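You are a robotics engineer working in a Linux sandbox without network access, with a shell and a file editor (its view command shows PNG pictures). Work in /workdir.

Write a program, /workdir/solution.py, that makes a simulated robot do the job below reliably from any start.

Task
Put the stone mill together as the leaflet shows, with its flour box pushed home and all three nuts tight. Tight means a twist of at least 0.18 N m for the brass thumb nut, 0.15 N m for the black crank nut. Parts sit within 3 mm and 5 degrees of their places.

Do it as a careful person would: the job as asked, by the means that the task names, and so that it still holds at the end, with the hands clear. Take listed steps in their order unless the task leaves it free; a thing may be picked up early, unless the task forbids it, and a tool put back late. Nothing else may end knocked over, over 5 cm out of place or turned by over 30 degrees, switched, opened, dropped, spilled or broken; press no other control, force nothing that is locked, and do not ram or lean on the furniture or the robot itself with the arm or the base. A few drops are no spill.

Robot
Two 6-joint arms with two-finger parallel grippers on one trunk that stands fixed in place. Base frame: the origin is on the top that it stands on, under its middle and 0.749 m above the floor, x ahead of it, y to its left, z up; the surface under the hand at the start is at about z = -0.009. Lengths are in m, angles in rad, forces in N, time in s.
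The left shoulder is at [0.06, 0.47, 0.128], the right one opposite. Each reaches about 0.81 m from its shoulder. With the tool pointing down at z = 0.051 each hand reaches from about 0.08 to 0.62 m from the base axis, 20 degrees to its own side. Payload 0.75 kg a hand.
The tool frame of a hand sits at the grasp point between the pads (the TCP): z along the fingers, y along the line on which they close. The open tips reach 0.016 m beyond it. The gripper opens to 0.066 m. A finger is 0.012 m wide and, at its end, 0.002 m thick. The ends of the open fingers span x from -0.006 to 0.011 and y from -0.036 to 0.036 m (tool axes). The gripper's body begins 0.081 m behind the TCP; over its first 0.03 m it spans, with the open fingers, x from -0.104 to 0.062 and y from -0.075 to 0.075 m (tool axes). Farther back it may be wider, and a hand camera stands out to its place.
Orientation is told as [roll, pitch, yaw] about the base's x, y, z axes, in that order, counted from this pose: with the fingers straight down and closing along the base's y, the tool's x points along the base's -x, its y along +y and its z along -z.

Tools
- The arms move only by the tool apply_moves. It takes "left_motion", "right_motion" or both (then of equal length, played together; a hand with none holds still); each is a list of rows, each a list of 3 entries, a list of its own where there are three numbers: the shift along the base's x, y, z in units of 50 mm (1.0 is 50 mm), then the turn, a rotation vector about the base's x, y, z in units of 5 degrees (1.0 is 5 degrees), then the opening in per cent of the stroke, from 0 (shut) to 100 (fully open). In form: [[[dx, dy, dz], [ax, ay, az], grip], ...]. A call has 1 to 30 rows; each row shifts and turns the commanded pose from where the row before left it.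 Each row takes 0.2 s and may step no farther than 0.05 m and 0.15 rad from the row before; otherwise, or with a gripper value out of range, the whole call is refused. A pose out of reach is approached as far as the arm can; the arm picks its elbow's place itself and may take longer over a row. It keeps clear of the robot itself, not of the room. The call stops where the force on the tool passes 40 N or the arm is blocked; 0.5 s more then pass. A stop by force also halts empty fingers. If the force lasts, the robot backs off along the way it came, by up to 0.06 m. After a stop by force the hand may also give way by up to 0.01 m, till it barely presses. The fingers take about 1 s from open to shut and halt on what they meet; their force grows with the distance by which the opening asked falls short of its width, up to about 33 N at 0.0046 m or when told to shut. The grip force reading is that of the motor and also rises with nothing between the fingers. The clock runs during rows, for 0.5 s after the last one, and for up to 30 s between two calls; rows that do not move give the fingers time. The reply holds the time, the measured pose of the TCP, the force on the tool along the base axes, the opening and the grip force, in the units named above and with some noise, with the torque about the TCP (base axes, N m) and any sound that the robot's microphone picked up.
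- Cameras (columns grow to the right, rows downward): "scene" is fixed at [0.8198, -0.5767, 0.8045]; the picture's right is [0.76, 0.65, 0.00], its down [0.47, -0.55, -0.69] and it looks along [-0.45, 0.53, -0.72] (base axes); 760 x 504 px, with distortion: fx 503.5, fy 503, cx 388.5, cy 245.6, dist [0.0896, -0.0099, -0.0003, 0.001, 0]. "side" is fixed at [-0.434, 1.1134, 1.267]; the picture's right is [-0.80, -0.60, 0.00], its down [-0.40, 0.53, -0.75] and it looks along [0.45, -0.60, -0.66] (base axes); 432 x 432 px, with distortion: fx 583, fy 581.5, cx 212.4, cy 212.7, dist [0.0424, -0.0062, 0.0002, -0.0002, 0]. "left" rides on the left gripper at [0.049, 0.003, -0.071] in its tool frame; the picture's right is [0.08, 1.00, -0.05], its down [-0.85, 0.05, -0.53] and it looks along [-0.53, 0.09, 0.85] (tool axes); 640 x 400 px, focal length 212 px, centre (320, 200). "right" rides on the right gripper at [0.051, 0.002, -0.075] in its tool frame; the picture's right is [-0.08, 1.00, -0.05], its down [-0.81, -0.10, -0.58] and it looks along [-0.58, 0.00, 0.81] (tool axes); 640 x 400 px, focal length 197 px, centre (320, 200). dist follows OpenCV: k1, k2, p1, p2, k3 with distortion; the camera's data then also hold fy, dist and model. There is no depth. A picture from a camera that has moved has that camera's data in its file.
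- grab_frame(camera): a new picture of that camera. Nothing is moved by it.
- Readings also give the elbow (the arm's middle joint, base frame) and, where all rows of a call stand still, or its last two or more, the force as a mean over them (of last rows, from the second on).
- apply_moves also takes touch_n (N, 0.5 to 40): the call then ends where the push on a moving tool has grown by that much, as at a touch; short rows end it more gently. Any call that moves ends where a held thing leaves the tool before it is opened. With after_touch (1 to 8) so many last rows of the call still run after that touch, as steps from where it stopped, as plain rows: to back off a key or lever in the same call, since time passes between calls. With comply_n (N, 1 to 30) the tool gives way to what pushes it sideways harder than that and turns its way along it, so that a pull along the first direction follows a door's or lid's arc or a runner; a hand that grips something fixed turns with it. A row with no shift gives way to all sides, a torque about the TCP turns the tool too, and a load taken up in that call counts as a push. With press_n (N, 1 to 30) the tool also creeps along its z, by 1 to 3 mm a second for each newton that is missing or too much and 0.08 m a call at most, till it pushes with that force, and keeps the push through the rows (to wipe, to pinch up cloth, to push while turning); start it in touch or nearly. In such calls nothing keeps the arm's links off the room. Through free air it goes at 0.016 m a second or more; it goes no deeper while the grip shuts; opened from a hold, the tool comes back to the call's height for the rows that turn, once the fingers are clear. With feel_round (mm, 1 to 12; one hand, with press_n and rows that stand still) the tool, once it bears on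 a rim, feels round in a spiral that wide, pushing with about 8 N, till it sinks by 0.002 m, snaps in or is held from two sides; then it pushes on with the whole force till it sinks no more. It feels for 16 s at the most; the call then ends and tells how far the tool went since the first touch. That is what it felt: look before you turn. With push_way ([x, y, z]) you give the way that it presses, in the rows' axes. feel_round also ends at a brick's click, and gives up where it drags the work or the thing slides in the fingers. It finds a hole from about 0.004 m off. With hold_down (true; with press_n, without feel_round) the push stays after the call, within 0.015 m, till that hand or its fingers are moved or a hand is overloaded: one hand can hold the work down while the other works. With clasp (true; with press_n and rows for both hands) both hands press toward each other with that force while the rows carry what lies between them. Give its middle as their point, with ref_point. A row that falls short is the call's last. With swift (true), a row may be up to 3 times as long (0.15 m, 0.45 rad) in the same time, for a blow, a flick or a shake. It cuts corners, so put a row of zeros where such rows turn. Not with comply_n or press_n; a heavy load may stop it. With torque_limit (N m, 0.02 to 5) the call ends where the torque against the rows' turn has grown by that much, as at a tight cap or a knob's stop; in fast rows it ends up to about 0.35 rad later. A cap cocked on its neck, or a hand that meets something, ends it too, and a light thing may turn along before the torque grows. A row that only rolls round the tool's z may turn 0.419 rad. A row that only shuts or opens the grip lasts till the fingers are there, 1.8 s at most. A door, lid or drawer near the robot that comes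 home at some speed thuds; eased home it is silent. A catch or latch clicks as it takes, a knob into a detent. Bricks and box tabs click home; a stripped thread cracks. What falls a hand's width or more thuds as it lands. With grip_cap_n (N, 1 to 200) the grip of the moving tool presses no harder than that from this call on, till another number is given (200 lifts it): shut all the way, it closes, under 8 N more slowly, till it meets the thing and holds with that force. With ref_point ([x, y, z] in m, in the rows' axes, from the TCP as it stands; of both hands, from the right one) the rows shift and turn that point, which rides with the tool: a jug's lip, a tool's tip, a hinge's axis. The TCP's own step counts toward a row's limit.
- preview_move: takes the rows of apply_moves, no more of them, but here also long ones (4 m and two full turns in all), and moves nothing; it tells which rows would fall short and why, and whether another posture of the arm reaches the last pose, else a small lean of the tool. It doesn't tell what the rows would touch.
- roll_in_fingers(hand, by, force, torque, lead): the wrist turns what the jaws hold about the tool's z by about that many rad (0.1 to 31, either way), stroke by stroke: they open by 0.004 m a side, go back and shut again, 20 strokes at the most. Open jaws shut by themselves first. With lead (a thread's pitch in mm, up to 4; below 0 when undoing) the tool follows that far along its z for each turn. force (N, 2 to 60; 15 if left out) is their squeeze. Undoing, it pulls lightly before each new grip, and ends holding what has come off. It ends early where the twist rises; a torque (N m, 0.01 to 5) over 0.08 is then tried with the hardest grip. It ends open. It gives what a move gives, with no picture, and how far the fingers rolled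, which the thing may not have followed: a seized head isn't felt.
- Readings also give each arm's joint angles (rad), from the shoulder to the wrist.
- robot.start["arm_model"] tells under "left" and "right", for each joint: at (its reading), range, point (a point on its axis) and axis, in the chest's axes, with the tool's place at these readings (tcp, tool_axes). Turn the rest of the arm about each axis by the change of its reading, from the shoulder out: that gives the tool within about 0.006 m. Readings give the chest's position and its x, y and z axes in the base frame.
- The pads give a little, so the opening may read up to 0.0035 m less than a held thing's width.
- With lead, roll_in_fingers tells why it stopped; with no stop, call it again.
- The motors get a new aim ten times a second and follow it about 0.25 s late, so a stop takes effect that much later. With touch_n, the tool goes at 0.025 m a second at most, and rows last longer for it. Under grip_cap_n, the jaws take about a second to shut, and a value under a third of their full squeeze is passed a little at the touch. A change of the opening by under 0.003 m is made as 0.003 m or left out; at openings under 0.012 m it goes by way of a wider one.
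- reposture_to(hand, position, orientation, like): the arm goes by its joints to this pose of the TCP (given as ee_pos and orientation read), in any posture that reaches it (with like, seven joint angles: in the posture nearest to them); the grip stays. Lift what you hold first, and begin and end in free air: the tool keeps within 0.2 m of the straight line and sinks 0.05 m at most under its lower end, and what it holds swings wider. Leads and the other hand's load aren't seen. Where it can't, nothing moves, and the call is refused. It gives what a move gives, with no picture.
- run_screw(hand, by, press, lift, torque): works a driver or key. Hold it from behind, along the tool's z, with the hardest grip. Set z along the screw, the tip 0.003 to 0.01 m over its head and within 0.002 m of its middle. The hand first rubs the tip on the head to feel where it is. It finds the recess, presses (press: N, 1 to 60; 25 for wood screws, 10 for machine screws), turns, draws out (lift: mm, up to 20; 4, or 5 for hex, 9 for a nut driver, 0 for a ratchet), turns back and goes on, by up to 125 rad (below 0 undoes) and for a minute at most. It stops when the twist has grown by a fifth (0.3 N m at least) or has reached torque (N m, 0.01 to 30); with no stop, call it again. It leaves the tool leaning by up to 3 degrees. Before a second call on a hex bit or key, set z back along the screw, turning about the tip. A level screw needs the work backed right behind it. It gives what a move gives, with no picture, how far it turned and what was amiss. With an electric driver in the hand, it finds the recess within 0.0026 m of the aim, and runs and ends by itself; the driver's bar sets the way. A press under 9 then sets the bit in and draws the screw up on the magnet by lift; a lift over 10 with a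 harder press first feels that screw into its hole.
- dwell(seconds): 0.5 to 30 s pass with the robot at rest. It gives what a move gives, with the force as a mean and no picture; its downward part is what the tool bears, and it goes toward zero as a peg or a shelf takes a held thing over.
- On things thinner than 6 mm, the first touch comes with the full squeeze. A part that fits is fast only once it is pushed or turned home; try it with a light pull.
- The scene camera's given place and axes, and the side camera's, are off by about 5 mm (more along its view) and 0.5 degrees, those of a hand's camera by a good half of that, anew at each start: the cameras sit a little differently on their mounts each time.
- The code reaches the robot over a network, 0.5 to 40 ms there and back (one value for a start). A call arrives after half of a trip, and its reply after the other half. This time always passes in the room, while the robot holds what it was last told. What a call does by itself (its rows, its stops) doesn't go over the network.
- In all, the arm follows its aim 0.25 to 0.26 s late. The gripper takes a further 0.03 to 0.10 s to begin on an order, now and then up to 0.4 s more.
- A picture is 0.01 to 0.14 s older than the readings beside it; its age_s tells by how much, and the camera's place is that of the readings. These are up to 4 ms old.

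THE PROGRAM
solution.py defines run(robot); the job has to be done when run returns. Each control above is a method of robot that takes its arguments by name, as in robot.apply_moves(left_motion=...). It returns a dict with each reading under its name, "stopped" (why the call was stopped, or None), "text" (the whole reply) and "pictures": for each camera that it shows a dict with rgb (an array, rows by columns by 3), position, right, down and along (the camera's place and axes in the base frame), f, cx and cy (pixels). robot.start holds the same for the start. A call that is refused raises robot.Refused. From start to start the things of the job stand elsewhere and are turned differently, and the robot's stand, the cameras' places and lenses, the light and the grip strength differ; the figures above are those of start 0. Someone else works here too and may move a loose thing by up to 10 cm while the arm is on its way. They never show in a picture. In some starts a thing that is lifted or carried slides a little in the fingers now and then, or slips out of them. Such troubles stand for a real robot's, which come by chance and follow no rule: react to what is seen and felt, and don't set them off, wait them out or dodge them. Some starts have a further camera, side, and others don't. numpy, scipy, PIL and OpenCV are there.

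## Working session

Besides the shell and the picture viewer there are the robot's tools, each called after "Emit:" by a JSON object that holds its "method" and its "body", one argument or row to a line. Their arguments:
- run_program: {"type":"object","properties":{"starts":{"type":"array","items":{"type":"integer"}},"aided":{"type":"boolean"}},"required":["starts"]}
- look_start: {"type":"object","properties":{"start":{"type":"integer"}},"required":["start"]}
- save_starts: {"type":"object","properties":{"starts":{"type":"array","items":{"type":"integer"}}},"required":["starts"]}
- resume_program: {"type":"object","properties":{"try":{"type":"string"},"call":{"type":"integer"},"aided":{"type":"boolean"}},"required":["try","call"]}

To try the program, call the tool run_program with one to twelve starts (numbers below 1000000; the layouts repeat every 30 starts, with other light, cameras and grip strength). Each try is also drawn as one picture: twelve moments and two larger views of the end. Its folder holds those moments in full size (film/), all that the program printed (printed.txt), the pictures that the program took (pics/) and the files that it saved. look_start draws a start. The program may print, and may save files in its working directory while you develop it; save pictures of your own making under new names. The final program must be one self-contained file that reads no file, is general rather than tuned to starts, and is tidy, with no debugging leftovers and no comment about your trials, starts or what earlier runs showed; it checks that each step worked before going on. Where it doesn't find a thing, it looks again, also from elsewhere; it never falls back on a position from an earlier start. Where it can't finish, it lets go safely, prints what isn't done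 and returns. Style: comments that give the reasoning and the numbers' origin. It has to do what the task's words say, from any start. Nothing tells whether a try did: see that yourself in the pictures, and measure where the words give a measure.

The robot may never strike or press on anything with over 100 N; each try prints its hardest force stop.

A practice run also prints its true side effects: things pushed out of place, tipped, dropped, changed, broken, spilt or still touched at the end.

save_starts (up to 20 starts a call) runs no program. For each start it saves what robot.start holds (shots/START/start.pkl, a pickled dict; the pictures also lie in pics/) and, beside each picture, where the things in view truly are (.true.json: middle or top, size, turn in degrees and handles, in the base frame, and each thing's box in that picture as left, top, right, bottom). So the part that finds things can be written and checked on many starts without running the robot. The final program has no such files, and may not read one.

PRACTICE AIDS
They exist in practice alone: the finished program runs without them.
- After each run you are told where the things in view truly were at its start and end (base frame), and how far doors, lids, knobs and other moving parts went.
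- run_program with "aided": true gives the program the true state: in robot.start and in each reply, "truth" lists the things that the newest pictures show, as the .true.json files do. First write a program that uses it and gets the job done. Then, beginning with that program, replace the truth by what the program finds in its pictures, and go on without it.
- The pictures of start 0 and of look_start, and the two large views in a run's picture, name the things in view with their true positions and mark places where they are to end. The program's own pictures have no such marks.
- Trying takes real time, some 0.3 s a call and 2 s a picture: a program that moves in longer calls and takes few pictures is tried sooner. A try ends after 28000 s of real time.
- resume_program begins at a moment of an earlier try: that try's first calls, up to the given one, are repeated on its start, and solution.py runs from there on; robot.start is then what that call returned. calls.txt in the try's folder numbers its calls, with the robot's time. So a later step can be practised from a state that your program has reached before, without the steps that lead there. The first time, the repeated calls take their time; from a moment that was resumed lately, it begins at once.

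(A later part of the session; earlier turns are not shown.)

```bash
cd /workdir && cat dev/hooks.py dev/x_job.py dev/x_drop.py dev/build.sh && ls dev runs | head -150
```

```text
# ---------------------------------------------------------------- dev only
import pickle, sys, time, traceback
np.set_printoptions(precision=2, suppress=True, linewidth=220)
class Tap:
    def __init__(s, robot, n=0):
        s.t0 = time.time(); s.r = robot; s.start = robot.start; s.Refused = robot.Refused; s.n = n; s.t = 0; s.truth = {}; s.last = []
        s.f = open('out.log', 'w'); s.views = []; s.moves = []; s.take(robot.start); s.texts = open('texts.log', 'w')
    def take(s, r):
        s.t = r.get('t', s.t)
        if r.get('truth') and r.get('pictures'):
            s.last = r['truth']
            for t in r['truth']:
                s.truth[(t['name'], tuple(t['centre']))] = t
    def __getattr__(s, k):
        def call(**kw):
            s.n += 1
            if time.time() - s.t0 > LIMIT: raise RuntimeError('out of real time')
            try: r = getattr(s.r, k)(**kw)
            except s.Refused as e: log('   REFUSED', k, e); raise
            s.take(r)
            L = [l for l in r.get('text', '').split('\n') if l and not l.startswith(('left_', 'right_', 'chest', 't:', 'left joints', 'right joints'))]
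            if k != 'grab_frame': print(s.n, k, {a: (len(b) if a.endswith('motion') else b) for a, b in kw.items()}, L, file=s.texts)
            if r.get('stopped'): log('   STOP', k, r['stopped'])
            for l in L:
                if 'out of reach' in l: log('   REACH', l[-90:])
                if 'sound' in l.lower() or 'heard' in l.lower(): log('   SOUND', l)
            return r
        return call
TAP = None; DRY = False; LIMIT = 1e9
def log(*a):
    if TAP is None: print(*a)
    else: print('[%d %.0fs]' % (TAP.n, TAP.t), *a, file=TAP.f, flush=True)
def wrap_method(cls, name):
    def deco(fn):
        old = getattr(cls, name)
        setattr(cls, name, lambda self, *a, **k: fn(old, self, *a, **k))
    return deco
def brief(b): return None if b is None else (b.name, b.pose.copy(), b.scale)
@wrap_method(Bench, 'look')
def _(old, self, arm):
    v = old(self, arm); v.n = TAP.n
    TAP.views.append(dict(n=TAP.n, side=arm.side, pose=v.pose.copy(), tool=arm.pose, told=arm.told, told_pose=arm.told_pose, opening=arm.opening, mount=arm.mount, other=(self.other(arm).joints, self.other(arm).opening),
                          mill=[brief(b) for b in self.mill], loose=[brief(b) for b in self.loose], held={a.side: brief(a.held) for a in self.arms}, truth=TAP.last, scale=self.scale))
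    return v
@wrap_method(Arm, 'follow')
def _(old, self, path, *a, **k):
    q0, l0 = self.joints, self.lead.copy()
    r = old(self, path, *a, **k)
    TAP.moves.append(dict(n=TAP.n, side=self.side, q0=q0, l0=l0, path=np.array(path), q1=self.joints, l1=self.lead.copy(), k=k, ok=r, held=self.held and self.held.name, F=self.reply[self.side + '_wrist_force'], T=self.reply[self.side + '_ft_torque'], w=self.opening, g=self.reply[self.side + '_finger_force']))
    return r
def dev_run(robot, fn, n=0):
    global TAP
    TAP = Tap(robot, n); t = time.process_time()
    try: fn(TAP)
    except Exception:
        log(traceback.format_exc()); print('CRASH', traceback.format_exc()[-300:])
    log('cpu', time.process_time() - t)
    pickle.dump((TAP.views, TAP.moves), open('log.pkl', 'wb')); TAP.texts.close()
def overlay(view,bodies,others=(),k=3,crop=None,rot=True,pad=12,size=None):
    P=[view.project(view.edges(b,[*others,*[o for o in bodies if o is not b]])[0]) for b in bodies]
    if crop=='auto':
        A=np.vstack(P)
        if len(A)==0: A=np.array([[0,0],view.size])
        c=(A.min(0)+A.max(0))/2;h=min((A.max(0)-A.min(0)).max()/2+pad,199)
        c=np.clip(c,h,view.size-h);crop=(int(c[0]-h),int(c[1]-h),int(c[0]-h)+int(2*h),int(c[1]-h)+int(2*h))
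    if crop is None: crop=(0,0,*view.size)
    im=view.picture['rgb'].astype(np.float32)[crop[1]:crop[3],crop[0]:crop[2]]
    if size: k=size/max(im.shape[:2])
    im=cv2.resize(im,None,fx=k,fy=k,interpolation=cv2.INTER_CUBIC).clip(0,255)
    im=(255*(im/255)**0.8).astype(np.uint8)
    for i,p in enumerate(P):
        for u in (p-crop[:2]+0.5)*k-0.5: cv2.circle(im,(int(round(u[0]*8)),int(round(u[1]*8))),6,[(0,255,0),(255,0,255),(0,255,255),(255,255,0)][i%4],-1,cv2.LINE_AA,3)
    return np.ascontiguousarray(im[::-1,::-1]) if rot and view.size[0]==640 else im
TN={'flour box':'box','brass bush':'bush','grey bed stone':'bed','steel spindle':'spindle','beige runner stone':'runner','stone casing':'casing','wooden hopper':'hopper','black pillar':'pillar','green bridge':'bridge','orange crank':'crank','brass thumb nut':'thumb nut','black crank nut':'crank nut','spindle block':'block'}
def true_bodies(T,sc):
    out=[]
    for t in T:
        P=shift(*t['centre'][:2],t['foot_top_z'][0])@turn(2,t['yaw']*DEG)
        if t['name']=='leaflet': out.append(Body('leaflet',LEAFLET,P,t['size'][0]/.420))
        elif t['name'] in TN:
            n=TN[t['name']];S=SHAPES[n]
            if n in('casing','bridge','box','bed'):P=P@turn(2,np.pi/2)
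            out.append(Body(n,S,P@shift(*(-S.middle[:2]*sc*MM)),sc))
    return out

import os
from PIL import Image
def note(view, bodies, tag='', others=()):
    if TAP is None or DRY: return
    os.makedirs('ov', exist_ok=True)
    Image.fromarray(overlay(view, bodies, others, crop='auto', size=480, pad=25)).save('ov/%04d%s.jpg' % (getattr(view, 'n', TAP.n), tag), quality=90)
def mm(step): return np.r_[step[:3] * 1000, step[3:] / DEG].round(1)
def true_now(name): return [(t['centre'], t['yaw'], t['tilt'], t['foot_top_z']) for t in TAP.last if TN.get(t['name']) == name]
class Pk(pickle.Pickler):
    def persistent_id(s, o):
        if o is TAP: return 'tap'
        if isinstance(o, Seat): return SEATS.index(o)
        if isinstance(o, type) and globals().get(o.__name__) is o: return o.__name__
        if isinstance(o, Shape):
            for k, v in {**globals(), **SHAPES}.items():
                if v is o: return k
class Up(pickle.Unpickler):
    def persistent_load(s, k): return TAP if k == 'tap' else SEATS[k] if isinstance(k, int) else {**globals(), **SHAPES}[k]
def save_state(J, tag):
    if DRY: return
    with open('state_%d.pkl' % TAP.n, 'wb') as f: Pk(f).dump(J.__dict__)
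    pickle.dump((TAP.views, TAP.moves), open('log.pkl', 'wb'))
def load_state(cls, path):
    J = cls.__new__(cls); J.__dict__.update(Up(open(path, 'rb')).load()); TAP.n = int(path.split('_')[-1][:-4])
    for a in J.arms: a.read(TAP.start)
    TAP.start = pickle.load(open('/workdir/shots/%d/start.pkl' % (int(path.split('start')[1].split('/')[0]) % 30), 'rb'))
    return J
def in_mill(J, P): return np.r_[J.mill[0].to_shape(P[:3, 3]), step_between(np.eye(4), inverse(J.mill[0].pose @ turn(2, heading(inverse(J.mill[0].pose) @ P))) @ P)[3:5] / DEG, heading(inverse(J.mill[0].pose) @ P) / DEG].round(1)
def true_in_mill(J, name):
    return [(J.mill[0].to_shape(np.r_[c[:2], z[0]]).round(1).tolist(), round(y - heading(J.mill[0].pose) / DEG), t) for c, y, t, z in true_now(name) if norm(c[:2] - J.mill[0].pose[:2, 3]) < .12]
def after(cls, name, before=None):
    """log after a method, whatever way it ends; a fault in the logging must not end the run"""
    def deco(fn):
        old = getattr(cls, name)
        def new(self, *a, **k):
            r = b = None
            try: b = before and before(self, *a, **k)
            except Exception: log('HOOK', name, traceback.format_exc()[-200:])
            try: r = old(self, *a, **k); return r
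            finally:
                try: fn(self, r, b, *a, **k)
                except Exception: log('HOOK', name, traceback.format_exc()[-200:])
        setattr(cls, name, new)
    return deco
_print = print
def print(*a, **k):
    _print(*a, **k)
    if not k and TAP: log('PRINT', *a)
def tilt_of(g): return round(lean(g @ turn(0, np.pi)) / DEG * np.sign(g[2, 0]))
@after(Hands, 'spot', lambda s, p, *a: p.pose)
def _(s, f, P, part, views, reach):
    if not QUIET: log('  spot', part.name, f and 'sup %.2f n %d' % (f.support, f.count), mm(step_between(P, part.pose)), 'z %.1f' % ((part.pose[2, 3] - s.table) * 1000), '' if f else true_now(part.name)); note(views[-1], [part], 'spot')
@after(Hands, 'check_hold', lambda s, arm, v: arm.held.pose)
def _(s, f, P, arm, view):
    log('  hold', 'sup %.2f n %d' % (f.support, f.count), mm(step_between(P, arm.held.pose)), 'w %.1f' % (arm.opening * 1000))
    note(view, [arm.held.at(view.pose @ inverse(arm.mount) @ arm.held.pose)] + (s.mill if norm(arm.pose[:2, 3] - s.mill[0].pose[:2, 3]) < (.22 if arm.held.name == 'box' else .1) else []), 'hold')
QUIET = []
@after(MillFinder, 'anchor', lambda s, v, *a: v.pose @ shift(z=.09))
def _(s, c, P, *a): QUIET or log('  anchor', None if c is None else mm(step_between(P, c @ P)))
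@after(MillFinder, 'calibrate', lambda s, b: QUIET.append(1))
def _(s, V, _, b): QUIET.pop(); log('MILL', b.pose[:3, 3] * 1000, 'yaw %.1f scale %.4f' % (heading(b.pose) / DEG, b.scale), V and len(V), [round(t['size'][2] / .1484, 3) for t in TAP.truth.values() if 'steel' in t['name']], [round(t['yaw'] + 90) for t in TAP.truth.values() if t['name'] == 'leaflet'])
@after(Hands, 'tell_way_up', lambda s, p: QUIET.append(1))
def _(s, r, _, p): QUIET.pop(); log('WAYUP', p.name, p.middle * 1000, p.pose[:3, 2], true_now(p.name))
@after(Surveyor, 'fit_leaflet')
def _(s, r, _, *a): log('LEAFLET', [(b.pose[:2, 3] * 1000, round(heading(b.pose) / DEG)) for b in r], [(t['centre'][:2], t['yaw']) for t in TAP.truth.values() if t['name'] == 'leaflet'])
@after(Surveyor, 'identify')
def _(s, r, _, names, views, *a):
    log('IDENT', len(views), '%d/%d' % (len(r), len(names)), *['%s:%.0f%s' % (p.name, 1000 * min([norm(p.middle[:2] - t['centre'][:2]) for t in TAP.truth.values() if TN.get(t['name']) == p.name] or [-.001]), '^%d' % (lean(p.pose) / DEG) * bool(lean(p.pose) > .1)) for p in r])
@after(Arm, 'settle', lambda *a, **k: TAP.n)
def _(s, r, n, goal, *a, **k): log('  settle', TAP.n - n, mm(step_between(goal, s.pose)))
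TRACE = []
def traced(s, r, _, goal, *a, **k):
    if TRACE and s.held:
        log('    to', in_mill(TRACE[0], goal @ s.held.pose)[[0, 2]], 'err', mm(step_between(goal @ s.held.pose, s.pose @ s.held.pose)), 'F', np.array(s.reply[s.side + '_wrist_force']).round(), 'push %.0f' % PUSH[0] if 'torques' in k else '')
PUSH = [0]
after(Arm, 'push', lambda s, g, p, f: PUSH.__setitem__(0, norm(f)))(lambda *a: 0)
after(Arm, 'move')(traced); after(Arm, 'wriggle')(traced)
@after(Fitter, 'ease_down', lambda s, *a: (TRACE.append(s), TAP.n)[1])
def _(s, r, n, a, seat, goal): TRACE.clear(); log(' EASE', seat.name, r, TAP.n - n, a.held and in_mill(s, a.pose @ a.held.pose), true_in_mill(s, seat.name))
@after(Drawer, 'slide', lambda s, *a: TRACE.append(s))
def _(s, r, n, a, *_): TRACE.clear(); log(' SLIDE', r, a.held and in_mill(s, a.pose @ a.held.pose))
@after(Fitter, 'measure_spindle')
def _(s, r, _, views): log(' SPINDLE', in_mill(s, s.named('spindle').pose), ' '.join('%.2f/%d' % (f.support, in_mill(s, f.pose)[5]) for f in r or []), true_in_mill(s, 'spindle'))
@after(Fitter, 'measure_among')
def _(s, r, _, part, poses, views):
    log(' SEEN', part.name, len(views), '%.2f' % r, in_mill(s, part.pose), true_in_mill(s, part.name))
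    for v in views: note(v, [part], 'seen', s.others(part))
@after(Hands, 'reach_for', lambda s, part, plan, *o: log('REACH', part.name, plan.arm.side, 'cost %.1f tilt %d w %.0f' % (plan.cost, tilt_of(plan.grasp), plan.width * 1000), part.pose[:3, 3] * 1000, '->', plan.goal[:3, 3] * 1000))
def _(*a): pass
TW = []
@after(Screwer, 'twist')
def _(s, r, *a): TW.append(r)
@after(Screwer, 'pull_tight')
def _(s, r, _, arm, T): s.look(arm); log(' PULL', np.array(TW), true_in_mill(s, s.mill[-1].name), true_in_mill(s, 'crank')); TW.clear()
@after(Screwer, 'screw', lambda s, arm, T, nut, seat: log('SCREW', nut.name, arm.side, 'arc', 7.5 * (len(T) - 1), 'tilt', round(180 - lean(T[0]) / DEG), in_mill(s, nut.pose)))
def _(s, r, *a): log(' SCREWED', r)
@after(Screwer, 'cage')
def _(s, r, _, plan, *a): v = s.look(plan.arm); log('CAGE', plan.arm.side, tilt_of(plan.grasp), true_in_mill(s, 'crank')); note(v, [s.named('crank')], 'cage')
@after(Job, 'get_bearings')
def _(s, *a): save_state(s, 'bearings')
@wrap_method(Job, 'do_step')
def _(old, s, seat):
    if s.mill: save_state(s, 'before ' + seat.name)
    log('=====', seat.name); old(s, seat)
@after(Screwer, 'crank_error')
def _(s, r, *a): log('CRANK', r / DEG, true_in_mill(s, 'crank'))
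LIMIT = 9000
def run(robot): dev_run(robot, lambda tap: Job(tap).work())
LIMIT = 9000
DROPS = {'214': 'spindle,thumb nut,crank', '216': 'bush,hopper,crank nut', '217': 'spindle,pillar,bridge', '219': 'bed,casing,crank,crank nut',
         '221': 'spindle,thumb nut', '222': 'bush,pillar,crank', '224': 'runner,hopper,thumb nut', '225': 'spindle,crank nut',
         '226': 'bush,thumb nut,crank nut', '228': 'pillar,hopper,crank', '231': 'bush,bridge,thumb nut', '232': 'pillar,crank,crank nut'}
DROP = DROPS.get(os.getcwd()[-3:], '').split(',')
@wrap_method(Hands, 'take')
def _(old, s, part, plan):
    old(s, part, plan); arm = plan.arm
    if part.name in DROP and s.todo[0].name == part.name:
        DROP.remove(part.name); log('DROPPING', part.name)
        a = {'spindle': 5, 'pillar': 25, 'bush': 35, 'thumb nut': 60, 'crank nut': 60, 'crank': 30}.get(part.name, 15)
        goals = np.array([shift(z=.015 * (a > 20)) @ arm.pose @ turn(k, g * a * DEG) for k in (0, 1) for g in (-1, 1)])
        q = arm.solve(goals); ok = (slack(q) > 0) & (s.room(arm, q, held=arm.held) > .004)
        if ok.any(): arm.move(goals[ok][-1])
        held, arm.held = arm.held, None
        arm.set_opening(STROKE); arm.move(shift(z=.06) @ arm.pose); arm.held = held
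        arm.set_opening(0); arm.set_opening(0)
def run(robot): dev_run(robot, lambda tap: (log(os.getcwd(), DROP), Job(tap).work()))
#!/bin/bash
# build.sh [dev file]: without argument the final program
cd /workdir
if [ -z "$1" ]; then cat src/*.py > solution.py; else cat src/*.py dev/hooks.py "$@" > solution.py; fi
python -c "import solution"
dev:
body.py
body2.py
body3.py
build.sh
closeups.py
cover.py
cover2.py
det.py
det2.py
det3.py
det4.py
dims.pkl
dry.py
dry2.py
dry3.py
ed.py
errmodel.py
errmodel2.py
far.py
fitbase.py
fitbase2.py
fitbase3.py
fitfing.py
fitparts.py
grip.py
head0.py
holdreplay.py
hooks.py
kin.py
leadplot.py
lib.py
mem.py
mills.pkl
mock.py
mont.py
mv.py
nutbias.py
nutdims.py
nutdims2.py
nutreplay.py
obs6.pkl
par.sh
partbias.py
partobs.pkl
pics.py
plantest.py
play.py
play2.py
refit.py
shapes.py
spottest.py
stall.py
stall2.py
stats.py
stiff.py
stroketest.py
stuck.py
t.py
t1.py
tab.py
tab.txt
truth.py
x_body.py
x_box.py
x_bush.py
x_drop.py
x_job.py
x_noise.py
x_one.py
x_survey.py
x_topple.py
x_two.py
x_views.py

runs:
003_start2
004_start2
005_start0
006_start0
006_start4
006_start7
007_start0
009_start0
010_start6
011_start12
011_start4
011_start6
012_start2
012_start9
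013_start2
013_start9
014_start9
015_start9
016_start9
017_start9
018_start15
018_start2
018_start5
018_start9
019_start9
020_start9
021_start2
022_start30
022_start31
022_start33
022_start37
022_start38
022_start40
022_start41
022_start47
022_start48
022_start50
022_start56
022_start58
023_start120
023_start122
023_start123
023_start124
023_start128
023_start129
023_start132
023_start137
023_start140
023_start143
023_start144
023_start146
024_start122
025_start122
026_start122
027_start151
027_start152
027_start153
027_start155
027_start156
027_start157
027_start158
027_start160
027_start161
027_start163
027_start167
027_start170
028_start0
028_start2
028_start31
028_start33
029_start180
029_start181
029_start182
029_start183
```

```bash
cd /workdir && cat dev/det4.py dev/nutreplay.py dev/lib.py dev/ed.py dev/pics.py dev/dry.py dev/par.sh
```

```text
# replay identify() on a logged run: det4.py run n0 n1 [names]
exec(open('/workdir/dev/lib.py').read())
def replay(r,n0,n1,state=0):
    V,M=pickle.load(open(r+'/log.pkl','rb'))
    J=Job.__new__(Job);J.__dict__.update(Up(open(sorted(glob.glob(r+'/state_*.pkl'),key=lambda f:int(f.split('_')[-1][:-4]))[state],'rb')).load())
    R=Rec.__new__(Rec);R.r=r;R.J=J;V=[v for v in V if n0<=v['n']<=n1]
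    J.loose=[body(b) for b in V[-1]['loose']];J.mill=[body(b) for b in V[-1]['mill'] if b[0]!='x'];out=[]
    for v in V:
        a=J.arms[v['side']=='right'];w=R.view(v,a.corrected(v['told'],v['told_pose'],a.errors)@a.mount if v['n']<110 else None)
        if v['n']<110 and J.anchor(w) is None: continue
        out.append(w)
    return J,out
if __name__=='__main__':
    r='runs/'+sys.argv[1];J,views=replay(r,int(sys.argv[2]),int(sys.argv[3]));T=true_bodies(truth.things(int(r.split('start')[1])%30),J.scale)
    L=J.carve(views);g=table_grid(CELL,J.table)
    for t in T:
        if t.name in('spindle','leaflet'):continue
        m=laid_down(t.name,J.scale);pl=likely_places(L[MATERIALS.get(t.name,0)],m)
        rank=[k for k,i in enumerate(pl) if norm(g[i][:2]-t.middle[:2])<.018]
        print(t.name,'rank',rank[:1],'of',len(pl),'score %.2f'%J.match(m.at(shift(*t.middle[:2],J.table)@m.pose),views,.015))
    mont([np.uint8(255*np.sqrt(np.dstack([L[0,k],L[1,k],L[3,k]])))[90:380,100:500][::-1,::-1].repeat(2,0).repeat(2,1) for k in (0,)],'view/a.png',1)
# replay the holds of each nut from the grip on, with the present model
from lib import *
import re
name=sys.argv[1];out=[]
class A: pass
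for r in sorted(glob.glob('runs/029_*')+glob.glob('runs/03*')):
    V,_=pickle.load(open(r+'/log.pkl','rb'));J=Job.__new__(Job);a=A();a.held=None;row=[]
    ease=[int(m) for m in re.findall(r'\[(\d+) .*EASE '+name,open(r+'/out.log').read())]
    for v in V:
        h=v['held'][v['side']]
        if not h or h[0]!=name: a.held=None;continue
        if a.held is None: a.held=body(h);row=[]
        a.mount=v['mount'];J.mill=[body(b) for b in v['mill']];J.loose=[];J.fixtures=[];W=logged_view(r,v)
        near=norm(v['tool'][:2,3]-J.mill[0].pose[:2,3])<.08
        if near: J.anchor(W,[a.held.at(v['tool']@a.held.pose)])
        f=J.check_hold(a,W);P=W.pose@inverse(a.mount)@a.held.pose
        T=[t for t in v['truth'] if TN.get(t['name'])==name];t=min(T,key=lambda t:norm(t['centre']-P[:3,3])) if T else dict(tilt=-1)
        row.append('%.2f %.0f/%d'%(f.support,lean(P)/DEG,t['tilt']))
        if v['n'] in ease:
            B=J.mill[0];est=B.to_shape(P[:3,3]);e=est-([0,56*np.sign(est[1]),170] if name=='thumb nut' else [0,56*np.sign(est[1]),109.8] if name=='pillar' else [0,0,203.5]);s=unit(B.to_shape(W.eye)-est-[0,0,10]);hh=unit(s*[1,1,0])
            out.append([e@hh,e@np.cross(UP,hh),e[2],e@s]);print(r[-3:],v['n'],np.round(out[-1],1),' | '.join(row));row=[]
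print(np.median(out,0),np.std(out,0))
import glob,sys,pickle,time
sys.path.insert(0,'/workdir/dev')
for _f in sorted(glob.glob('/workdir/src/*.py')): exec(compile(open(_f).read(),_f,'exec'))
from mont import mont
import truth
np.set_printoptions(precision=2,suppress=True,linewidth=220)
def overlay(view,bodies,others=(),k=3,crop=None,rot=True,pad=12,size=None):
    P=[view.project(view.edges(b,[*others,*[o for o in bodies if o is not b]])[0]) for b in bodies]
    if crop=='auto':
        A=np.vstack(P)
        if len(A)==0: A=np.array([[0,0],view.size])
        c=(A.min(0)+A.max(0))/2;h=min((A.max(0)-A.min(0)).max()/2+pad,199)
        c=np.clip(c,h,view.size-h);crop=(int(c[0]-h),int(c[1]-h),int(c[0]-h)+int(2*h),int(c[1]-h)+int(2*h))
    if crop is None: crop=(0,0,*view.size)
    im=view.picture['rgb'].astype(np.float32)[crop[1]:crop[3],crop[0]:crop[2]]
    if size: k=size/max(im.shape[:2])
    im=cv2.resize(im,None,fx=k,fy=k,interpolation=cv2.INTER_CUBIC).clip(0,255)
    im=(255*(im/255)**0.8).astype(np.uint8)
    for i,p in enumerate(P):
        for u in (p-crop[:2]+0.5)*k-0.5: cv2.circle(im,(int(round(u[0]*8)),int(round(u[1]*8))),6,[(0,255,0),(255,0,255),(0,255,255),(255,255,0)][i%4],-1,cv2.LINE_AA,3)
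    return np.ascontiguousarray(im[::-1,::-1]) if rot and view.size[0]==640 else im
from scipy.spatial import cKDTree
R0=np.diag([-1.,1,-1])
def rpose(r,h): return make_pose(Rotation.from_euler('xyz',r[h+'_orientation']).as_matrix()@R0,r[h+'_ee_pos'])
def coarse(v,b,reach=40,rolls=(-4,-2,0,2,4),zooms=(0.94,0.97,1,1.03,1.06)):
    best=(-1,b.pose)
    ax=unit(b.middle-v.eye)
    for r in rolls:
        for z in zooms:
            P=shift(*v.eye)@nudged(np.eye(4),np.r_[(z-1)*(b.middle-v.eye),ax*r*DEG])@shift(*-v.eye)@b.pose
            for re in (reach,8):
                pts,al=v.edges(b.at(P),gap=5)
                if len(pts)<8: s=-1;break
                S=v.shift_scores(pts,al,re);j,i=np.unravel_index(S.argmax(),S.shape);s=S.max()
                c=pts.mean(0);a=unit(c-v.eye);a2=v.rays(v.project(c)+[i-re,j-re])
                P=shift(*v.eye)@nudged(np.eye(4),np.r_[0,0,0,np.cross(a,a2)])@shift(*-v.eye)@P
            if s>best[0]: best=(s,P)
    return best
def fitdims(fn,D,free,obs,spreads=(3,2,1.5,1,1),sig=3.0,verbose=True):
    """obs: list of dict(views,pose,prior,leeway,scale); fn(D)->Shape"""
    D=dict(D)
    for sp in spreads:
        S=fn(D);pert=[]
        feat=lambda P,T:np.c_[P,3*unit(T)]
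        for k in free:
            S2=fn({**D,k:D[k]+0.02});pert.append((S2,cKDTree(feat(S2.points,S2.tangents))))
        fn(D)
        n=len(free);H=np.eye(n)/sig**2;g=np.zeros(n);sup=[];keep=[]
        for o in obs:
            b=Body('x',S,o['pose'],o.get('scale',1))
            f=fit_pose(o['views'],[b],o['leeway'],spreads=(sp,),prior=o['prior'],others=o.get('others',()));o['pose']=f.pose;b=b.at(f.pose);sup.append(f.support);o['fit']=f
            J=[];W=[];Rr=[]
            for v in o['views']:
                P,A=v.edges(b,o.get('others',()))
                if len(P)<3: continue
                m,w,sl=match_edges(v,P,A,sp);Pl=b.to_shape(P);Al=A@b.pose[:3,:3]
                cols=[]
                for S2,T in pert:
                    i=T.query(feat(Pl,Al))[1];d=S2.points[i]-Pl;t2=unit(S2.tangents[i]);d-=t2*np.sum(d*t2,1)[:,None]
                    d[norm(d)>0.06]=0
                    cols.append(np.sum(sl*(d@b.pose[:3,:3].T*b.scale*MM),1)/0.02)
                J.append(np.c_[np.array(cols).T,sl,np.cross(P-b.pose[:3,3],sl)]);W.append(w);Rr.append(m)
            if not J: continue
            J=np.vstack(J);W=np.concatenate(W)/2.25;Rr=np.concatenate(Rr)
            A=(J.T*W)@J;bb=(J.T*W)@Rr;K=np.diag(1/np.maximum(o['leeway'],1e-6)**2)
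            A[n:,n:]+=K;bb[n:]+=K@step_between(o['pose'],o['prior'])
            X=np.linalg.solve(A[n:,n:],np.c_[A[n:,:n],bb[n:]]);H+=A[:n,:n]-A[:n,n:]@X[:,:n];g+=bb[:n]-A[:n,n:]@X[:,n];keep.append((o,X))
        dx=np.linalg.solve(H,g)
        for o,X in keep:o['pose']=nudged(o['pose'],X[:,n]-X[:,:n]@dx)
        for k,x in zip(free,dx):D[k]=float(D[k]+x)
    if verbose:
        print('support',np.round(np.mean(sup),3),np.round(np.min(sup),3))
        print(', '.join(f'{k}={D[k]:.2f}({s:.2f})' for k,s in zip(free,np.sqrt(np.diag(np.linalg.inv(H))))))
    return D
def fingers0(w=66,m=1.5):
    P=[]
    for s in(-1,1):
        yy=lambda a,b:sorted((s*a,s*b))
        P.append(Prism(oblong(-30-m,24+m,*yy(w/2+7.4-m,w/2+37+m)),-64,16+m,top=oblong(-2.2-m,7.6+m,*yy(w/2-m,w/2+1.5+m))))
    return Shape(P,[],50)
def tips0(w=66):
    P=[]
    for s in(-1,1):
        yy=lambda a,b:sorted((s*a,s*b))
        P.append(Prism(oblong(-19.9,17.75,*yy(w/2+4.74,w/2+24.4)),-35,16,top=oblong(-2.23,7.61,*yy(w/2,w/2+1.53))))
    S=Shape(P,[],0.5);k=S.points[:,2]>-20
    for a in('points','tangents','face_a','face_b','crease'):setattr(S,a,getattr(S,a)[k])
    S.crease[:]=False
    return S
def mount0(pic,r,h):
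    v=View(pic);v.pose=inverse(rpose(r,h))@v.pose
    b=Body('f',tips0(r[h+'_grip_width']*1000),np.eye(4));P,A=v.edges(b);Sx=v.shift_scores(P,A,25);j,i=np.unravel_index(cv2.blur(Sx,(5,5)).argmax(),Sx.shape)
    c=np.array([0,0,0.005]);a2=v.rays(v.project(c)+[i-25,j-25]);t=v.eye+a2*norm(c-v.eye)-c
    f=fit_pose([v],[b.at(shift(*t))],[.003]*3+[.005]*3,spreads=(8,6,4,3,2,1),prior=np.eye(4))
    return inverse(f.pose)@v.pose,v.pose,f.support
import json
from PIL import Image
def load_pic(run,n,cam):
    calls=[int(l.split()[0]) for l in open(f'{run}/calls.txt') if 'grab' in l]
    fs=sorted([x for x in glob.glob(f'{run}/pics/*.png') if '/000_' not in x],key=lambda x:int(x.split('/')[-1].split('_')[0]))
    f=fs[calls.index(n)-len(calls)];assert cam in f.split('/')[-1],(f,cam)
    p=json.load(open(f[:-3]+'json'));p['rgb']=np.array(Image.open(f).convert('RGB'));return p
class Fake:
    def __init__(s,n): s.start=pickle.load(open(f'/workdir/shots/{n%30}/start.pkl','rb'))
def set_arm(a,q,w=0.066):
    a.told=np.array(q,float);a.told_pose=a.forward(a.told);a.opening=w
TN={'flour box':'box','brass bush':'bush','grey bed stone':'bed','steel spindle':'spindle','beige runner stone':'runner','stone casing':'casing','wooden hopper':'hopper','black pillar':'pillar','green bridge':'bridge','orange crank':'crank','brass thumb nut':'thumb nut','black crank nut':'crank nut','spindle block':'block'}
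def true_bodies(T,sc):
    out=[]
    for t in T:
        P=shift(*t['centre'][:2],t['foot_top_z'][0])@turn(2,t['yaw']*DEG)
        if t['name']=='leaflet': out.append(Body('leaflet',LEAFLET,P,t['size'][0]/.420))
        elif t['name'] in TN:
            n=TN[t['name']];S=SHAPES[n]
            if n in('casing','bridge','box','bed'):P=P@turn(2,np.pi/2)
            out.append(Body(n,S,P@shift(*(-S.middle[:2]*sc*MM)),sc))
    return out
def layout(cls,s):
    J=cls(Fake(s));T=truth.things(s);J.scale=truth.scale(T)*1.031;J.loose=true_bodies(T,J.scale);J.table=min(b.pose[2,3] for b in J.loose)
    P=pickle.load(open('/workdir/dev/mills.pkl','rb'))[s];P=(P[0] if isinstance(P,(tuple,list)) else P).copy();P[2,3]=J.table
    h=[heading(b.pose)+np.pi/2 for b in J.loose if b.name=='leaflet']
    if np.cos(heading(P)-(h[0] if h else 0))<0 and s not in(20,):P=P@turn(2,np.pi)
    J.mill=[Body('base',BASE,P,J.scale)]
    for a in J.arms:set_arm(a,[0,-.55,1.7,0,1.7,0])
    return J
ALL={**SHAPES,'base':BASE,'leaflet':LEAFLET}
def body(b): return Body(b[0],ALL[b[0]],b[1],b[2])
def logged_view(r,v): return View(load_pic(r,v['n'],v['side']),v['pose'],[Body('g',gripper_shape(round(v['opening']*1000)),v['tool'])])
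class Up(pickle.Unpickler):
    def persistent_load(s,k): return None if k=='tap' else SEATS[k] if isinstance(k,int) else {**globals(),**SHAPES}[k]
class Rec:
    """a recorded survey run"""
    def __init__(s,r,cls=None):
        s.r=r;s.views,_=pickle.load(open(r+'/log.pkl','rb'));s.extra=pickle.load(open(r+'/extra.pkl','rb'));s.n=int(r.split('start')[1])
        cls=cls or Surveyor;J=s.J=cls.__new__(cls);J.__dict__.update(Up(open(sorted(glob.glob(r+'/state_*.pkl'),key=lambda f:int(f.split('_')[-1][:-4]))[0],'rb')).load())
        s.truth=true_bodies(s.extra['truth'],J.scale)
    def view(s,v,pose=None):
        V=logged_view(s.r,v);V.n=v['n']
        if pose is not None: V.blockers[0].pose=pose@inverse(V.pose)@V.blockers[0].pose;V.pose=pose
        o=s.J.arms[v['side']=='left'];sh,el,t=o.frames(v['other'][0])
        V.blockers+=[Body('g',gripper_shape(round(v['other'][1]*1000)),t),Body('f',LINK,el),Body('u',LINK,sh@turn(1,.2))]
        return V
    def survey(s):
        D={v['n']:v for v in s.views};return [s.view(D[n],P) for n,P in s.extra['views']]
    def fixed(s): return [View(load_pic(s.r,n,c)) for n,c in zip(s.extra['fixed'],('scene','side'))]
def sub(f,a,b):
    f='/workdir/'+f;s=open(f).read(); assert s.count(a)==1,(f,a,s.count(a)); open(f,'w').write(s.replace(a,b))
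def between(f,a,b,new):
    f='/workdir/'+f;s=open(f).read(); assert s.count(a)==1,(f,a,s.count(a)); i=s.index(a); j=s.index(b,i+1) if b else len(s); open(f,'w').write(s[:i]+new+s[j:])
# usage: pics.py run n[:x0,y0,x1,y1] ... ; montage of the raw pictures of these calls
import sys,glob,json,numpy as np,cv2
sys.path.insert(0,'/workdir/dev')
from mont import mont
from PIL import Image
def path(run,n):
    calls=[int(l.split()[0]) for l in open(f'{run}/calls.txt') if 'grab' in l]
    fs=sorted([x for x in glob.glob(f'{run}/pics/*.png') if '/000_' not in x],key=lambda x:int(x.split('/')[-1].split('_')[0]))
    return fs[calls.index(n)-len(calls)]
if __name__=='__main__':
    ims=[];run=None;W=760;cols=2
    for a in sys.argv[1:]:
        if 'start' in a: run='/workdir/runs/'+a.split('/')[-1];continue
        if a[0]=='w': W=int(a[1:]);continue
        if a[0]=='c': cols=int(a[1:]);continue
        n,*c=a.split(':');im=np.array(Image.open(path(run,int(n))).convert('RGB'))
        if im.shape[1]==640: im=im[::-1,::-1]
        if c: x0,y0,x1,y1=map(int,c[0].split(','));im=im[y0:y1,x0:x1]
        k=W/im.shape[1];im=cv2.resize(im,None,fx=k,fy=k,interpolation=cv2.INTER_CUBIC)
        im=(255*(im/255)**0.7).astype(np.uint8);cv2.putText(im,run[-3:]+':'+n,(20,14),0,.45,(0,255,255));ims.append(im)
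    mont(ims,'/workdir/view/a.png',cols)
# whole flow on a kinematic stand-in with perfect vision
exec(open('/workdir/dev/lib.py').read());exec(open('/workdir/dev/mock.py').read().replace('from lib import *','').replace('__main__','x'))
import os,builtins
exec(compile(open('/workdir/dev/hooks.py').read(),'hooks','exec'));DRY=True
def fit_pose(views,bodies,*a,**k): return Fit(bodies[0].pose,.7,200)
def search(views,body,poses,*a,**k): return [(.7,p) for p in poses]
Arm.leads=lambda s,j:np.zeros((2,6))
class M2(Mock):
    def apply_moves(s,**k):
        r=Mock.apply_moves(s,**k);s.t=s.rows*.2+s.calls*.7
        for a in s.J.arms:
            if a.side+'_motion' in k and a.grip==0: s.r[a.side+'_grip_width']=r[a.side+'_grip_width']=max(s.w-.0013,0)
        return dict(r,t=s.t)
class Dry(Job):
    def route(s,arm,E,w,c):
        t=time.time();r=Job.route(s,arm,E,w,c)
        if r is None or time.time()-t>2: s.o.append('!%s%.0fs'%('none'*(r is None),time.time()-t))
        return r
    def reach_for(s,part,plan,*o): s.robot.r.w=plan.width;s.o.append('%s%s%.1f/%d'%('['*bool(norm(plan.goal[:2,3]-s.mill[0].pose[:2,3])>.1),part.name[:3]+'N'*('nut' in part.name)+plan.arm.side[0].upper(),plan.cost,tilt_of(plan.grasp))) if plan.cost>4.5 or norm(plan.goal[:2,3]-s.mill[0].pose[:2,3])>.1 else 0;Job.reach_for(s,part,plan,*o)
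    def turned_to_holes(s,stone,*a): return stone
    def check_hold(s,*a): pass
    def lifts_off(s,a): return False
    def look_for(s,part,seat): s.loose.append(part)
    def look(s,arm): return View(s.robot.start['pictures'][arm.side])
    def twist(s,arm): return .4
    def screw(s,arm,T,*a): s.o.append('<%s a%d t%d>'%(arm.side[0],7.5*len(T)-7,180-lean(T[0])/DEG+.5));return Job.screw(s,arm,T,*a)
def dry(n,prep=None):
    os.makedirs(f'/tmp/dry/{n}',exist_ok=True);os.chdir(f'/tmp/dry/{n}');R=M2(n);t=time.time()
    def main(tap):
        L=layout(Job,n);J=R.J=Dry(tap);J.o=[]
        for k in('scale','loose','table','mill'):setattr(J,k,getattr(L,k))
        for a in J.arms:J.park(a)
        prep and prep(J)
        J.work()
    globals()['_print']=lambda *a,**k: builtins.print(*a,**k) if k else R.J.o.append('\n     '+' '.join(a)) if 'together' not in a[0] else 0
    dev_run(R,main);builtins.print(n,'%.0fs sim %.0f'%(time.time()-t,R.t),*R.J.o,flush=True)
if __name__=='__main__':
    for n in map(int,sys.argv[1:]): dry(n)
#!/bin/bash
# par.sh script args... : split args over two processes
s=$1; shift; L=("$@"); h=$(( (${#L[@]}+1)/2 )); export OMP_NUM_THREADS=1 OPENBLAS_NUM_THREADS=1
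python $s ${L[@]:0:$h} > /tmp/par_a.txt 2>&1 & python $s ${L[@]:$h} > /tmp/par_b.txt 2>&1; wait; cat /tmp/par_a.txt /tmp/par_b.txt
```

```bash
cd /workdir && python dev/det4.py 030_start216 20 140 2>&1 | tail -15; grep -v "settle\|anchor\|    to " runs/030_start216/out.log | head -50 | cut -c1-260
```

```text
box rank [] of 27 score 0.80
bush rank [1] of 56 score 0.76
bed rank [0] of 71 score 0.72
runner rank [1] of 54 score 0.69
casing rank [0] of 62 score 0.84
hopper rank [0] of 38 score 0.83
pillar rank [1] of 38 score 0.83
pillar rank [0] of 38 score 0.81
bridge rank [0] of 2 score 0.85
crank rank [0] of 58 score 0.76
thumb nut rank [4] of 55 score 0.83
thumb nut rank [0] of 55 score 0.81
crank nut rank [0] of 45 score 0.74
block rank [0] of 32 score 0.81
[0 0s] /workdir/runs/030_start216 ['bush', 'hopper', 'crank nut']
[0 0s] ===== box
[20 22s] LEAFLET [(array([586.66, 447.62]), -92)] [([0.595, 0.431], -92.0)]
[104 282s] MILL [398.51  86.27  -9.95] yaw 1.1 scale 1.0483 20 [1.051] [-2]
[104 282s] LEAFLET [(array([605.04, 425.74]), -92)] [([0.595, 0.431], -92.0)]
[152 373s] IDENT 34 13/14 block:6 bush:6 bed:8 runner:3 casing:6 hopper:5 pillar:6 pillar:7 bridge:4 thumb nut:8 thumb nut:6 crank:4 crank nut:6
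[190 463s] IDENT 45 14/14 block:6 box:32 bush:6 bed:8 runner:3 casing:5 hopper:5 pillar:6 pillar:7 bridge:4 thumb nut:6 thumb nut:8 crank:5 crank nut:8
[190 463s] STATE bearings cpu 209 ['329644']
[190 463s] REACH box left cost 2.0 tilt -10 w 13 [351.47 381.42  -9.95] -> [306.8   84.54  -2.09]
[194 498s]   spot box sup 0.61 n 659 [ 1.4 -1.7 -0.5 -0.1 -0.   1.1] z -0.5 
[196 500s]   spot box sup 0.60 n 630 [ 0.3  0.  -0.  -0.1  0.   0. ] z -0.5 
[201 505s] PRINT At the box: the box isn't where it was.
[217 527s] IDENT 4 0/1
[269 623s] IDENT 20 1/1 box:33
[269 623s] REACH box left cost 2.0 tilt -10 w 13 [349.47 376.42  -9.95] -> [306.8   84.54  -2.09]
[273 646s]   spot box sup 0.61 n 657 [ 2.3 -0.5 -0.3 -0.1 -0.   1.2] z -0.3 
[275 648s]   spot box sup 0.60 n 629 [-0.   0.2  0.2 -0.  -0.  -0.2] z -0.1 
[280 653s] PRINT At the box: the box isn't where it was.
[293 672s] IDENT 3 0/1
[347 770s] IDENT 20 0/1
[394 893s] IDENT 34 0/1
[553 1126s] IDENT 52 0/1
[553 1126s] PRINT Stopped, since this is nowhere to be seen: box. Not done: box, bush, bed, spindle, runner, casing, hopper, pillar, pillar, bridge, thumb nut, thumb nut, crank, crank nut.
[553 1126s] cpu 415.024925867
```

```bash
cd /workdir && for n in 214 217 219 221 222 224 225 226 228 231 232; do echo "== $n"; grep "PRINT\|DROPPING\|WAYUP\|IDENT\|Error" runs/030_start$n/out.log | cut -c1-170 | tail -n +2 | head -24; done
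```

```text
== 214
[316 681s] PRINT At the spindle: the spindle lies otherwise than planned.
[329 696s] DROPPING spindle
[331 699s] PRINT At the spindle: the left arm doesn't reach there.
ValueError: min() iterable argument is empty
[331 699s] PRINT CRASH self.loose
ValueError: min() iterable argument is empty
== 217
[371 767s] PRINT At the bed: the bed lies otherwise than planned.
[402 820s] PRINT At the spindle: the spindle lies otherwise than planned.
[414 837s] DROPPING spindle
[418 842s] PRINT At the spindle: the spindle slipped out of the fingers.
[440 871s] IDENT 5 1/1 spindle:329^90
[450 915s] WAYUP spindle [ 761.   -176.     -4.59] [-0.17  0.98  0.  ] [([0.447, -0.067, 0.011], -65.0, 105, [-0.011, 0.034])]
[455 950s] PRINT At the spindle: the spindle isn't where it was.
[474 978s] IDENT 5 1/1 block:5
[492 1007s] IDENT 4 1/1 spindle:301^78
[503 1049s] WAYUP spindle [ 747.   -130.      9.48] [-0.49  0.85  0.21] [([0.447, -0.067, 0.011], -65.0, 105, [-0.011, 0.034])]
[503 1049s] PRINT Stopped, since no hand can get at the spindle. Not done: spindle, runner, casing, hopper, pillar, pillar, bridge, thumb nut, thumb nut, crank, crank nut
== 219
[296 653s] PRINT At the bed: the bed lies otherwise than planned.
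[307 669s] DROPPING bed
[311 675s] PRINT At the bed: the bed slipped out of the fingers.
[329 696s] IDENT 5 1/1 bed:1
[332 705s] PRINT At the bed: the bed lies otherwise than planned.
[407 831s] PRINT At the runner: the runner lies otherwise than planned.
[476 970s] DROPPING casing
[480 976s] PRINT At the casing: the casing slipped out of the fingers.
[498 999s] IDENT 5 1/1 casing:1
[503 1016s] PRINT At the casing: the casing isn't where it was.
[519 1039s] IDENT 4 1/1 casing:4
[749 1421s] PRINT At the thumb nut: the thumb nut isn't where it was.
[775 1462s] IDENT 6 1/1 thumb nut:5
[786 1496s] WAYUP thumb nut [378.   -56.     4.93] [0. 0. 1.] [([0.203, -0.229, 0.006], -21.0, 0, [-0.001, 0.014]), ([0.373, -0.054, 0.006], 27.0, 0, [-0.001, 0.014])]
[912 1748s] PRINT At the thumb nut: the thumb nut slipped out of the fingers.
[931 1771s] IDENT 5 1/1 thumb nut:3
[941 1798s] WAYUP thumb nut [ 366.   -111.      4.93] [ 0.  0. -1.] [([0.363, 0.082, 0.16], 31.0, 0, [0.153, 0.167]), ([0.362, -0.111, 0.006], -40.0, 180, [-0.001, 0.014]
[971 1868s] PRINT At the thumb nut: the thumb nut lies otherwise than planned.
[1126 2162s] DROPPING crank
[1130 2168s] PRINT At the crank: the crank slipped out of the fingers.
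[1148 2188s] IDENT 5 1/1 crank:7
[1158 2215s] WAYUP crank [ 457.   -353.     22.27] [0. 0. 1.] [([0.449, -0.353, 0.024], 137.0, 0, [-0.001, 0.048])]
[1220 2334s] DROPPING crank nut
[1224 2341s] PRINT At the crank nut: the crank nut slipped out of the fingers.
== 221
[156 408s] PRINT At the box: the runner lies otherwise than planned.
[346 712s] PRINT At the bed: the bed lies otherwise than planned.
[381 772s] PRINT At the spindle: the spindle lies otherwise than planned.
[396 788s] DROPPING spindle
[400 794s] PRINT At the spindle: the spindle slipped out of the fingers.
[430 835s] IDENT 7 1/1 spindle:7^90
[443 885s] WAYUP spindle [559.   108.    -0.78] [-0.94  0.34  0.  ] [([0.575, 0.102, 0.001], -24.0, 90, [-0.005, 0.006])]
[451 927s] PRINT At the spindle: the spindle lies otherwise than planned.
[517 1046s] PRINT At the spindle: the spindle isn't where it was.
[542 1081s] IDENT 7 1/1 block:8
[574 1138s] IDENT 6 1/1 spindle:412^78
[586 1180s] WAYUP spindle [ 260.  -540.    12.7] [ 0.96 -0.17 -0.21] [([0.384, 0.088, 0.086], 107.0, 90, [0.08, 0.092])]
[590 1218s] PRINT At the spindle: the spindle isn't where it was.
[617 1255s] IDENT 7 1/1 block:7
[637 1287s] IDENT 4 1/1 spindle:499^90
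[647 1324s] WAYUP spindle [ 168.  -618.    12.7] [ 0.92  0.33 -0.21] [([0.384, 0.088, 0.086], 107.0, 90, [0.08, 0.092])]
[651 1351s] PRINT At the spindle: the spindle isn't where it was.
[679 1392s] IDENT 7 1/1 block:6
[699 1423s] IDENT 4 1/1 spindle:497^90
[709 1459s] WAYUP spindle [ 186.   -638.     -0.78] [1. 0. 0.] [([0.384, 0.088, 0.086], 107.0, 90, [0.08, 0.092])]
[713 1491s] PRINT At the spindle: the spindle isn't where it was.
[740 1530s] IDENT 7 1/1 block:7
[760 1562s] IDENT 4 1/1 spindle:460^90
[775 1604s] WAYUP spindle [   4.   -572.     -0.78] [1. 0. 0.] [([0.384, 0.088, 0.086], 107.0, 90, [0.08, 0.092])]
== 222
[192 503s] IDENT 44 14/14 block:5 box:7 bush:8 bed:5 runner:7 casing:7 hopper:4 pillar:6 pillar:4 bridge:6 thumb nut:4 thumb nut:5 crank:7 crank nut:5
[208 554s] PRINT At the box: the casing slipped out of the fingers.
[230 590s] IDENT 5 1/1 casing:6
[347 798s] DROPPING bush
[351 804s] PRINT At the bush: the bush slipped out of the fingers.
[371 838s] IDENT 5 1/1 bush:68^180
[381 866s] WAYUP bush [ 231.   -126.      7.69] [ 0.  0. -1.] [([0.167, -0.161, 0.049], -98.0, 1, [0.037, 0.061])]
[473 1047s] PRINT At the bed: the bed lies otherwise than planned.
[535 1145s] PRINT At the runner: the runner lies otherwise than planned.
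[710 1464s] DROPPING pillar
[714 1471s] PRINT At the pillar: the pillar slipped out of the fingers.
[729 1493s] IDENT 4 1/1 pillar:6
[741 1520s] WAYUP pillar [ 31.   333.    17.71] [0. 0. 1.] [([0.424, 0.598, 0.017], 73.0, 0, [-0.005, 0.039]), ([0.027, 0.335, 0.017], 25.0, 0, [-0.005, 0.039])]
[1085 2125s] PRINT At the thumb nut: the thumb nut isn't where it was.
[1105 2154s] IDENT 4 1/1 thumb nut:857^90
[1115 2181s] WAYUP thumb nut [-242.   -777.      8.39] [ 0.77 -0.64  0.  ] [([0.006, 0.059, 0.009], 33.0, 90, [-0.01, 0.027]), ([0.334, 0.087, 0.168], -85.0, 0, [0.16, 0.
[1119 2198s] PRINT At the thumb nut: the thumb nut isn't where it was.
[1137 2225s] IDENT 5 1/1 thumb nut:494^90
[1146 2247s] WAYUP thumb nut [ 265.   -561.      8.39] [0.34 0.94 0.  ] [([0.006, 0.059, 0.009], 33.0, 90, [-0.01, 0.027]), ([0.334, 0.087, 0.168], -85.0, 0, [0.16, 0.175
[1151 2269s] PRINT At the thumb nut: the thumb nut isn't where it was.
[1166 2287s] IDENT 4 1/1 thumb nut:501^90
[1175 2309s] WAYUP thumb nut [ 380.   -533.      8.39] [ 0.17 -0.98  0.  ] [([0.006, 0.059, 0.009], 33.0, 90, [-0.01, 0.027]), ([0.334, 0.087, 0.168], -85.0, 0, [0.16, 0.
[1180 2333s] PRINT At the thumb nut: the thumb nut isn't where it was.
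[1196 2352s] IDENT 4 0/1
== 224
[172 446s] PRINT At the box: the hopper isn't where it was.
[193 480s] IDENT 5 1/1 hopper:3
[206 519s] WAYUP hopper [136.    -4.    12.36] [0. 0. 1.] [([0.135, -0.005, 0.013], -34.0, 0, [-0.009, 0.036])]
[366 793s] PRINT At the bed: the bed lies otherwise than planned.
[421 888s] PRINT At the spindle: the spindle lies otherwise than planned.
[463 955s] PRINT At the runner: the runner lies otherwise than planned.
[482 992s] DROPPING runner
[486 998s] PRINT At the runner: the runner slipped out of the fingers.
[504 1020s] IDENT 5 1/1 runner:1
[516 1049s] PRINT At the runner: the runner lies otherwise than planned.
[624 1249s] DROPPING hopper
[628 1256s] PRINT At the hopper: the hopper slipped out of the fingers.
[642 1275s] IDENT 4 1/1 hopper:1
[651 1310s] WAYUP hopper [170.    12.    12.36] [0. 0. 1.] [([0.169, 0.013, 0.013], -28.0, 0, [-0.009, 0.036])]
[778 1537s] PRINT At the bridge: the bridge had to be dragged into reach.
[794 1557s] IDENT 4 0/1
[846 1645s] IDENT 20 1/1 bridge:1
[912 1769s] DROPPING thumb nut
[916 1776s] PRINT At the thumb nut: the thumb nut slipped out of the fingers.
[934 1800s] IDENT 5 1/1 thumb nut:1
[943 1822s] WAYUP thumb nut [ 549.   -403.     -2.29] [0. 0. 1.] [([0.548, -0.399, -0.001], -176.0, 0, [-0.009, 0.007]), ([0.43, 0.202, -0.001], 48.0, 0, [-0.009, 0.007])
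[977 1871s] PRINT At the thumb nut: the thumb nut isn't where it was.
[1008 1914s] IDENT 7 1/1 thumb nut:512^90
[1018 1942s] WAYUP thumb nut [-87.   223.     3.15] [-0.98  0.17  0.  ] [([0.406, -0.021, 0.177], 164.0, 90, [0.157, 0.196]), ([0.43, 0.202, -0.001], 48.0, 0, [-0.009, 0.
== 225
[285 618s] PRINT At the bed: the bed lies otherwise than planned.
[318 675s] PRINT At the spindle: the spindle lies otherwise than planned.
[330 688s] DROPPING spindle
[332 690s] PRINT At the spindle: the right arm doesn't reach there.
ValueError: min() iterable argument is empty
[332 690s] PRINT CRASH self.loose
ValueError: min() iterable argument is empty
== 226
[147 391s] PRINT At the box: the runner lies otherwise than planned.
[340 680s] DROPPING bush
[344 687s] PRINT At the bush: the bush slipped out of the fingers.
[361 709s] IDENT 5 1/1 bush:3^90
[370 734s] WAYUP bush [267.   198.     0.92] [-1.  0.  0.] [([0.269, 0.199, 0.002], 90.0, 90, [-0.01, 0.014])]
[425 843s] PRINT At the bed: the bed lies otherwise than planned.
[479 947s] PRINT At the spindle: the spindle lies otherwise than planned.
[796 1460s] DROPPING thumb nut
[800 1468s] PRINT At the thumb nut: the thumb nut slipped out of the fingers.
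[818 1491s] IDENT 5 1/1 thumb nut:4^180
[830 1523s] WAYUP thumb nut [81.   60.   -1.13] [ 0.  0. -1.] [([0.571, -0.187, -0.001], 97.0, 0, [-0.008, 0.007]), ([0.083, 0.062, -0.001], 24.0, 180, [-0.008, 0.007])]
[1243 2239s] DROPPING crank nut
[1247 2246s] PRINT At the crank nut: the crank nut slipped out of the fingers.
[1265 2269s] IDENT 5 1/1 crank nut:2
[1274 2293s] WAYUP crank nut [177.   299.     0.54] [ 0.  0. -1.] [([0.179, 0.3, 0.001], 124.0, 180, [-0.008, 0.01])]
[1561 2766s] PRINT The mill is put together.
== 228
[353 715s] PRINT At the bed: the bed lies otherwise than planned.
[405 809s] PRINT At the spindle: the spindle lies otherwise than planned.
[442 867s] PRINT At the runner: the runner lies otherwise than planned.
[598 1147s] DROPPING hopper
[600 1150s] PRINT At the hopper: the left arm doesn't reach there.
ValueError: min() iterable argument is empty
[600 1150s] PRINT CRASH self.loose
ValueError: min() iterable argument is empty
== 231
[166 453s] PRINT At the box: the bed lies otherwise than planned.
[189 492s] PRINT At the box: the runner lies otherwise than planned.
[305 680s] DROPPING bush
[309 686s] PRINT At the bush: the bush slipped out of the fingers.
[330 714s] IDENT 6 0/1
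[386 822s] IDENT 23 0/1
[433 937s] IDENT 37 0/1
[588 1179s] IDENT 51 0/1
[588 1179s] PRINT Stopped, since this is nowhere to be seen: bush. Not done: bush, bed, spindle, runner, casing, hopper, pillar, pillar, bridge, thumb nut, thumb nut, cra
== 232
[153 403s] PRINT At the box: the bed lies otherwise than planned.
[361 745s] PRINT At the spindle: the spindle lies otherwise than planned.
[403 814s] PRINT At the runner: the runner lies otherwise than planned.
[508 1024s] PRINT At the hopper: the hopper isn't where it was.
[530 1063s] IDENT 5 1/1 hopper:2
[542 1098s] WAYUP hopper [453.   111.    13.54] [0. 0. 1.] [([0.455, 0.111, 0.014], -110.0, 0, [-0.008, 0.037])]
[594 1192s] DROPPING pillar
[596 1195s] PRINT At the pillar: the right arm doesn't reach there.
ValueError: min() iterable argument is empty
[661 1296s] PRINT CRASH self.loose
ValueError: min() iterable argument is empty
```

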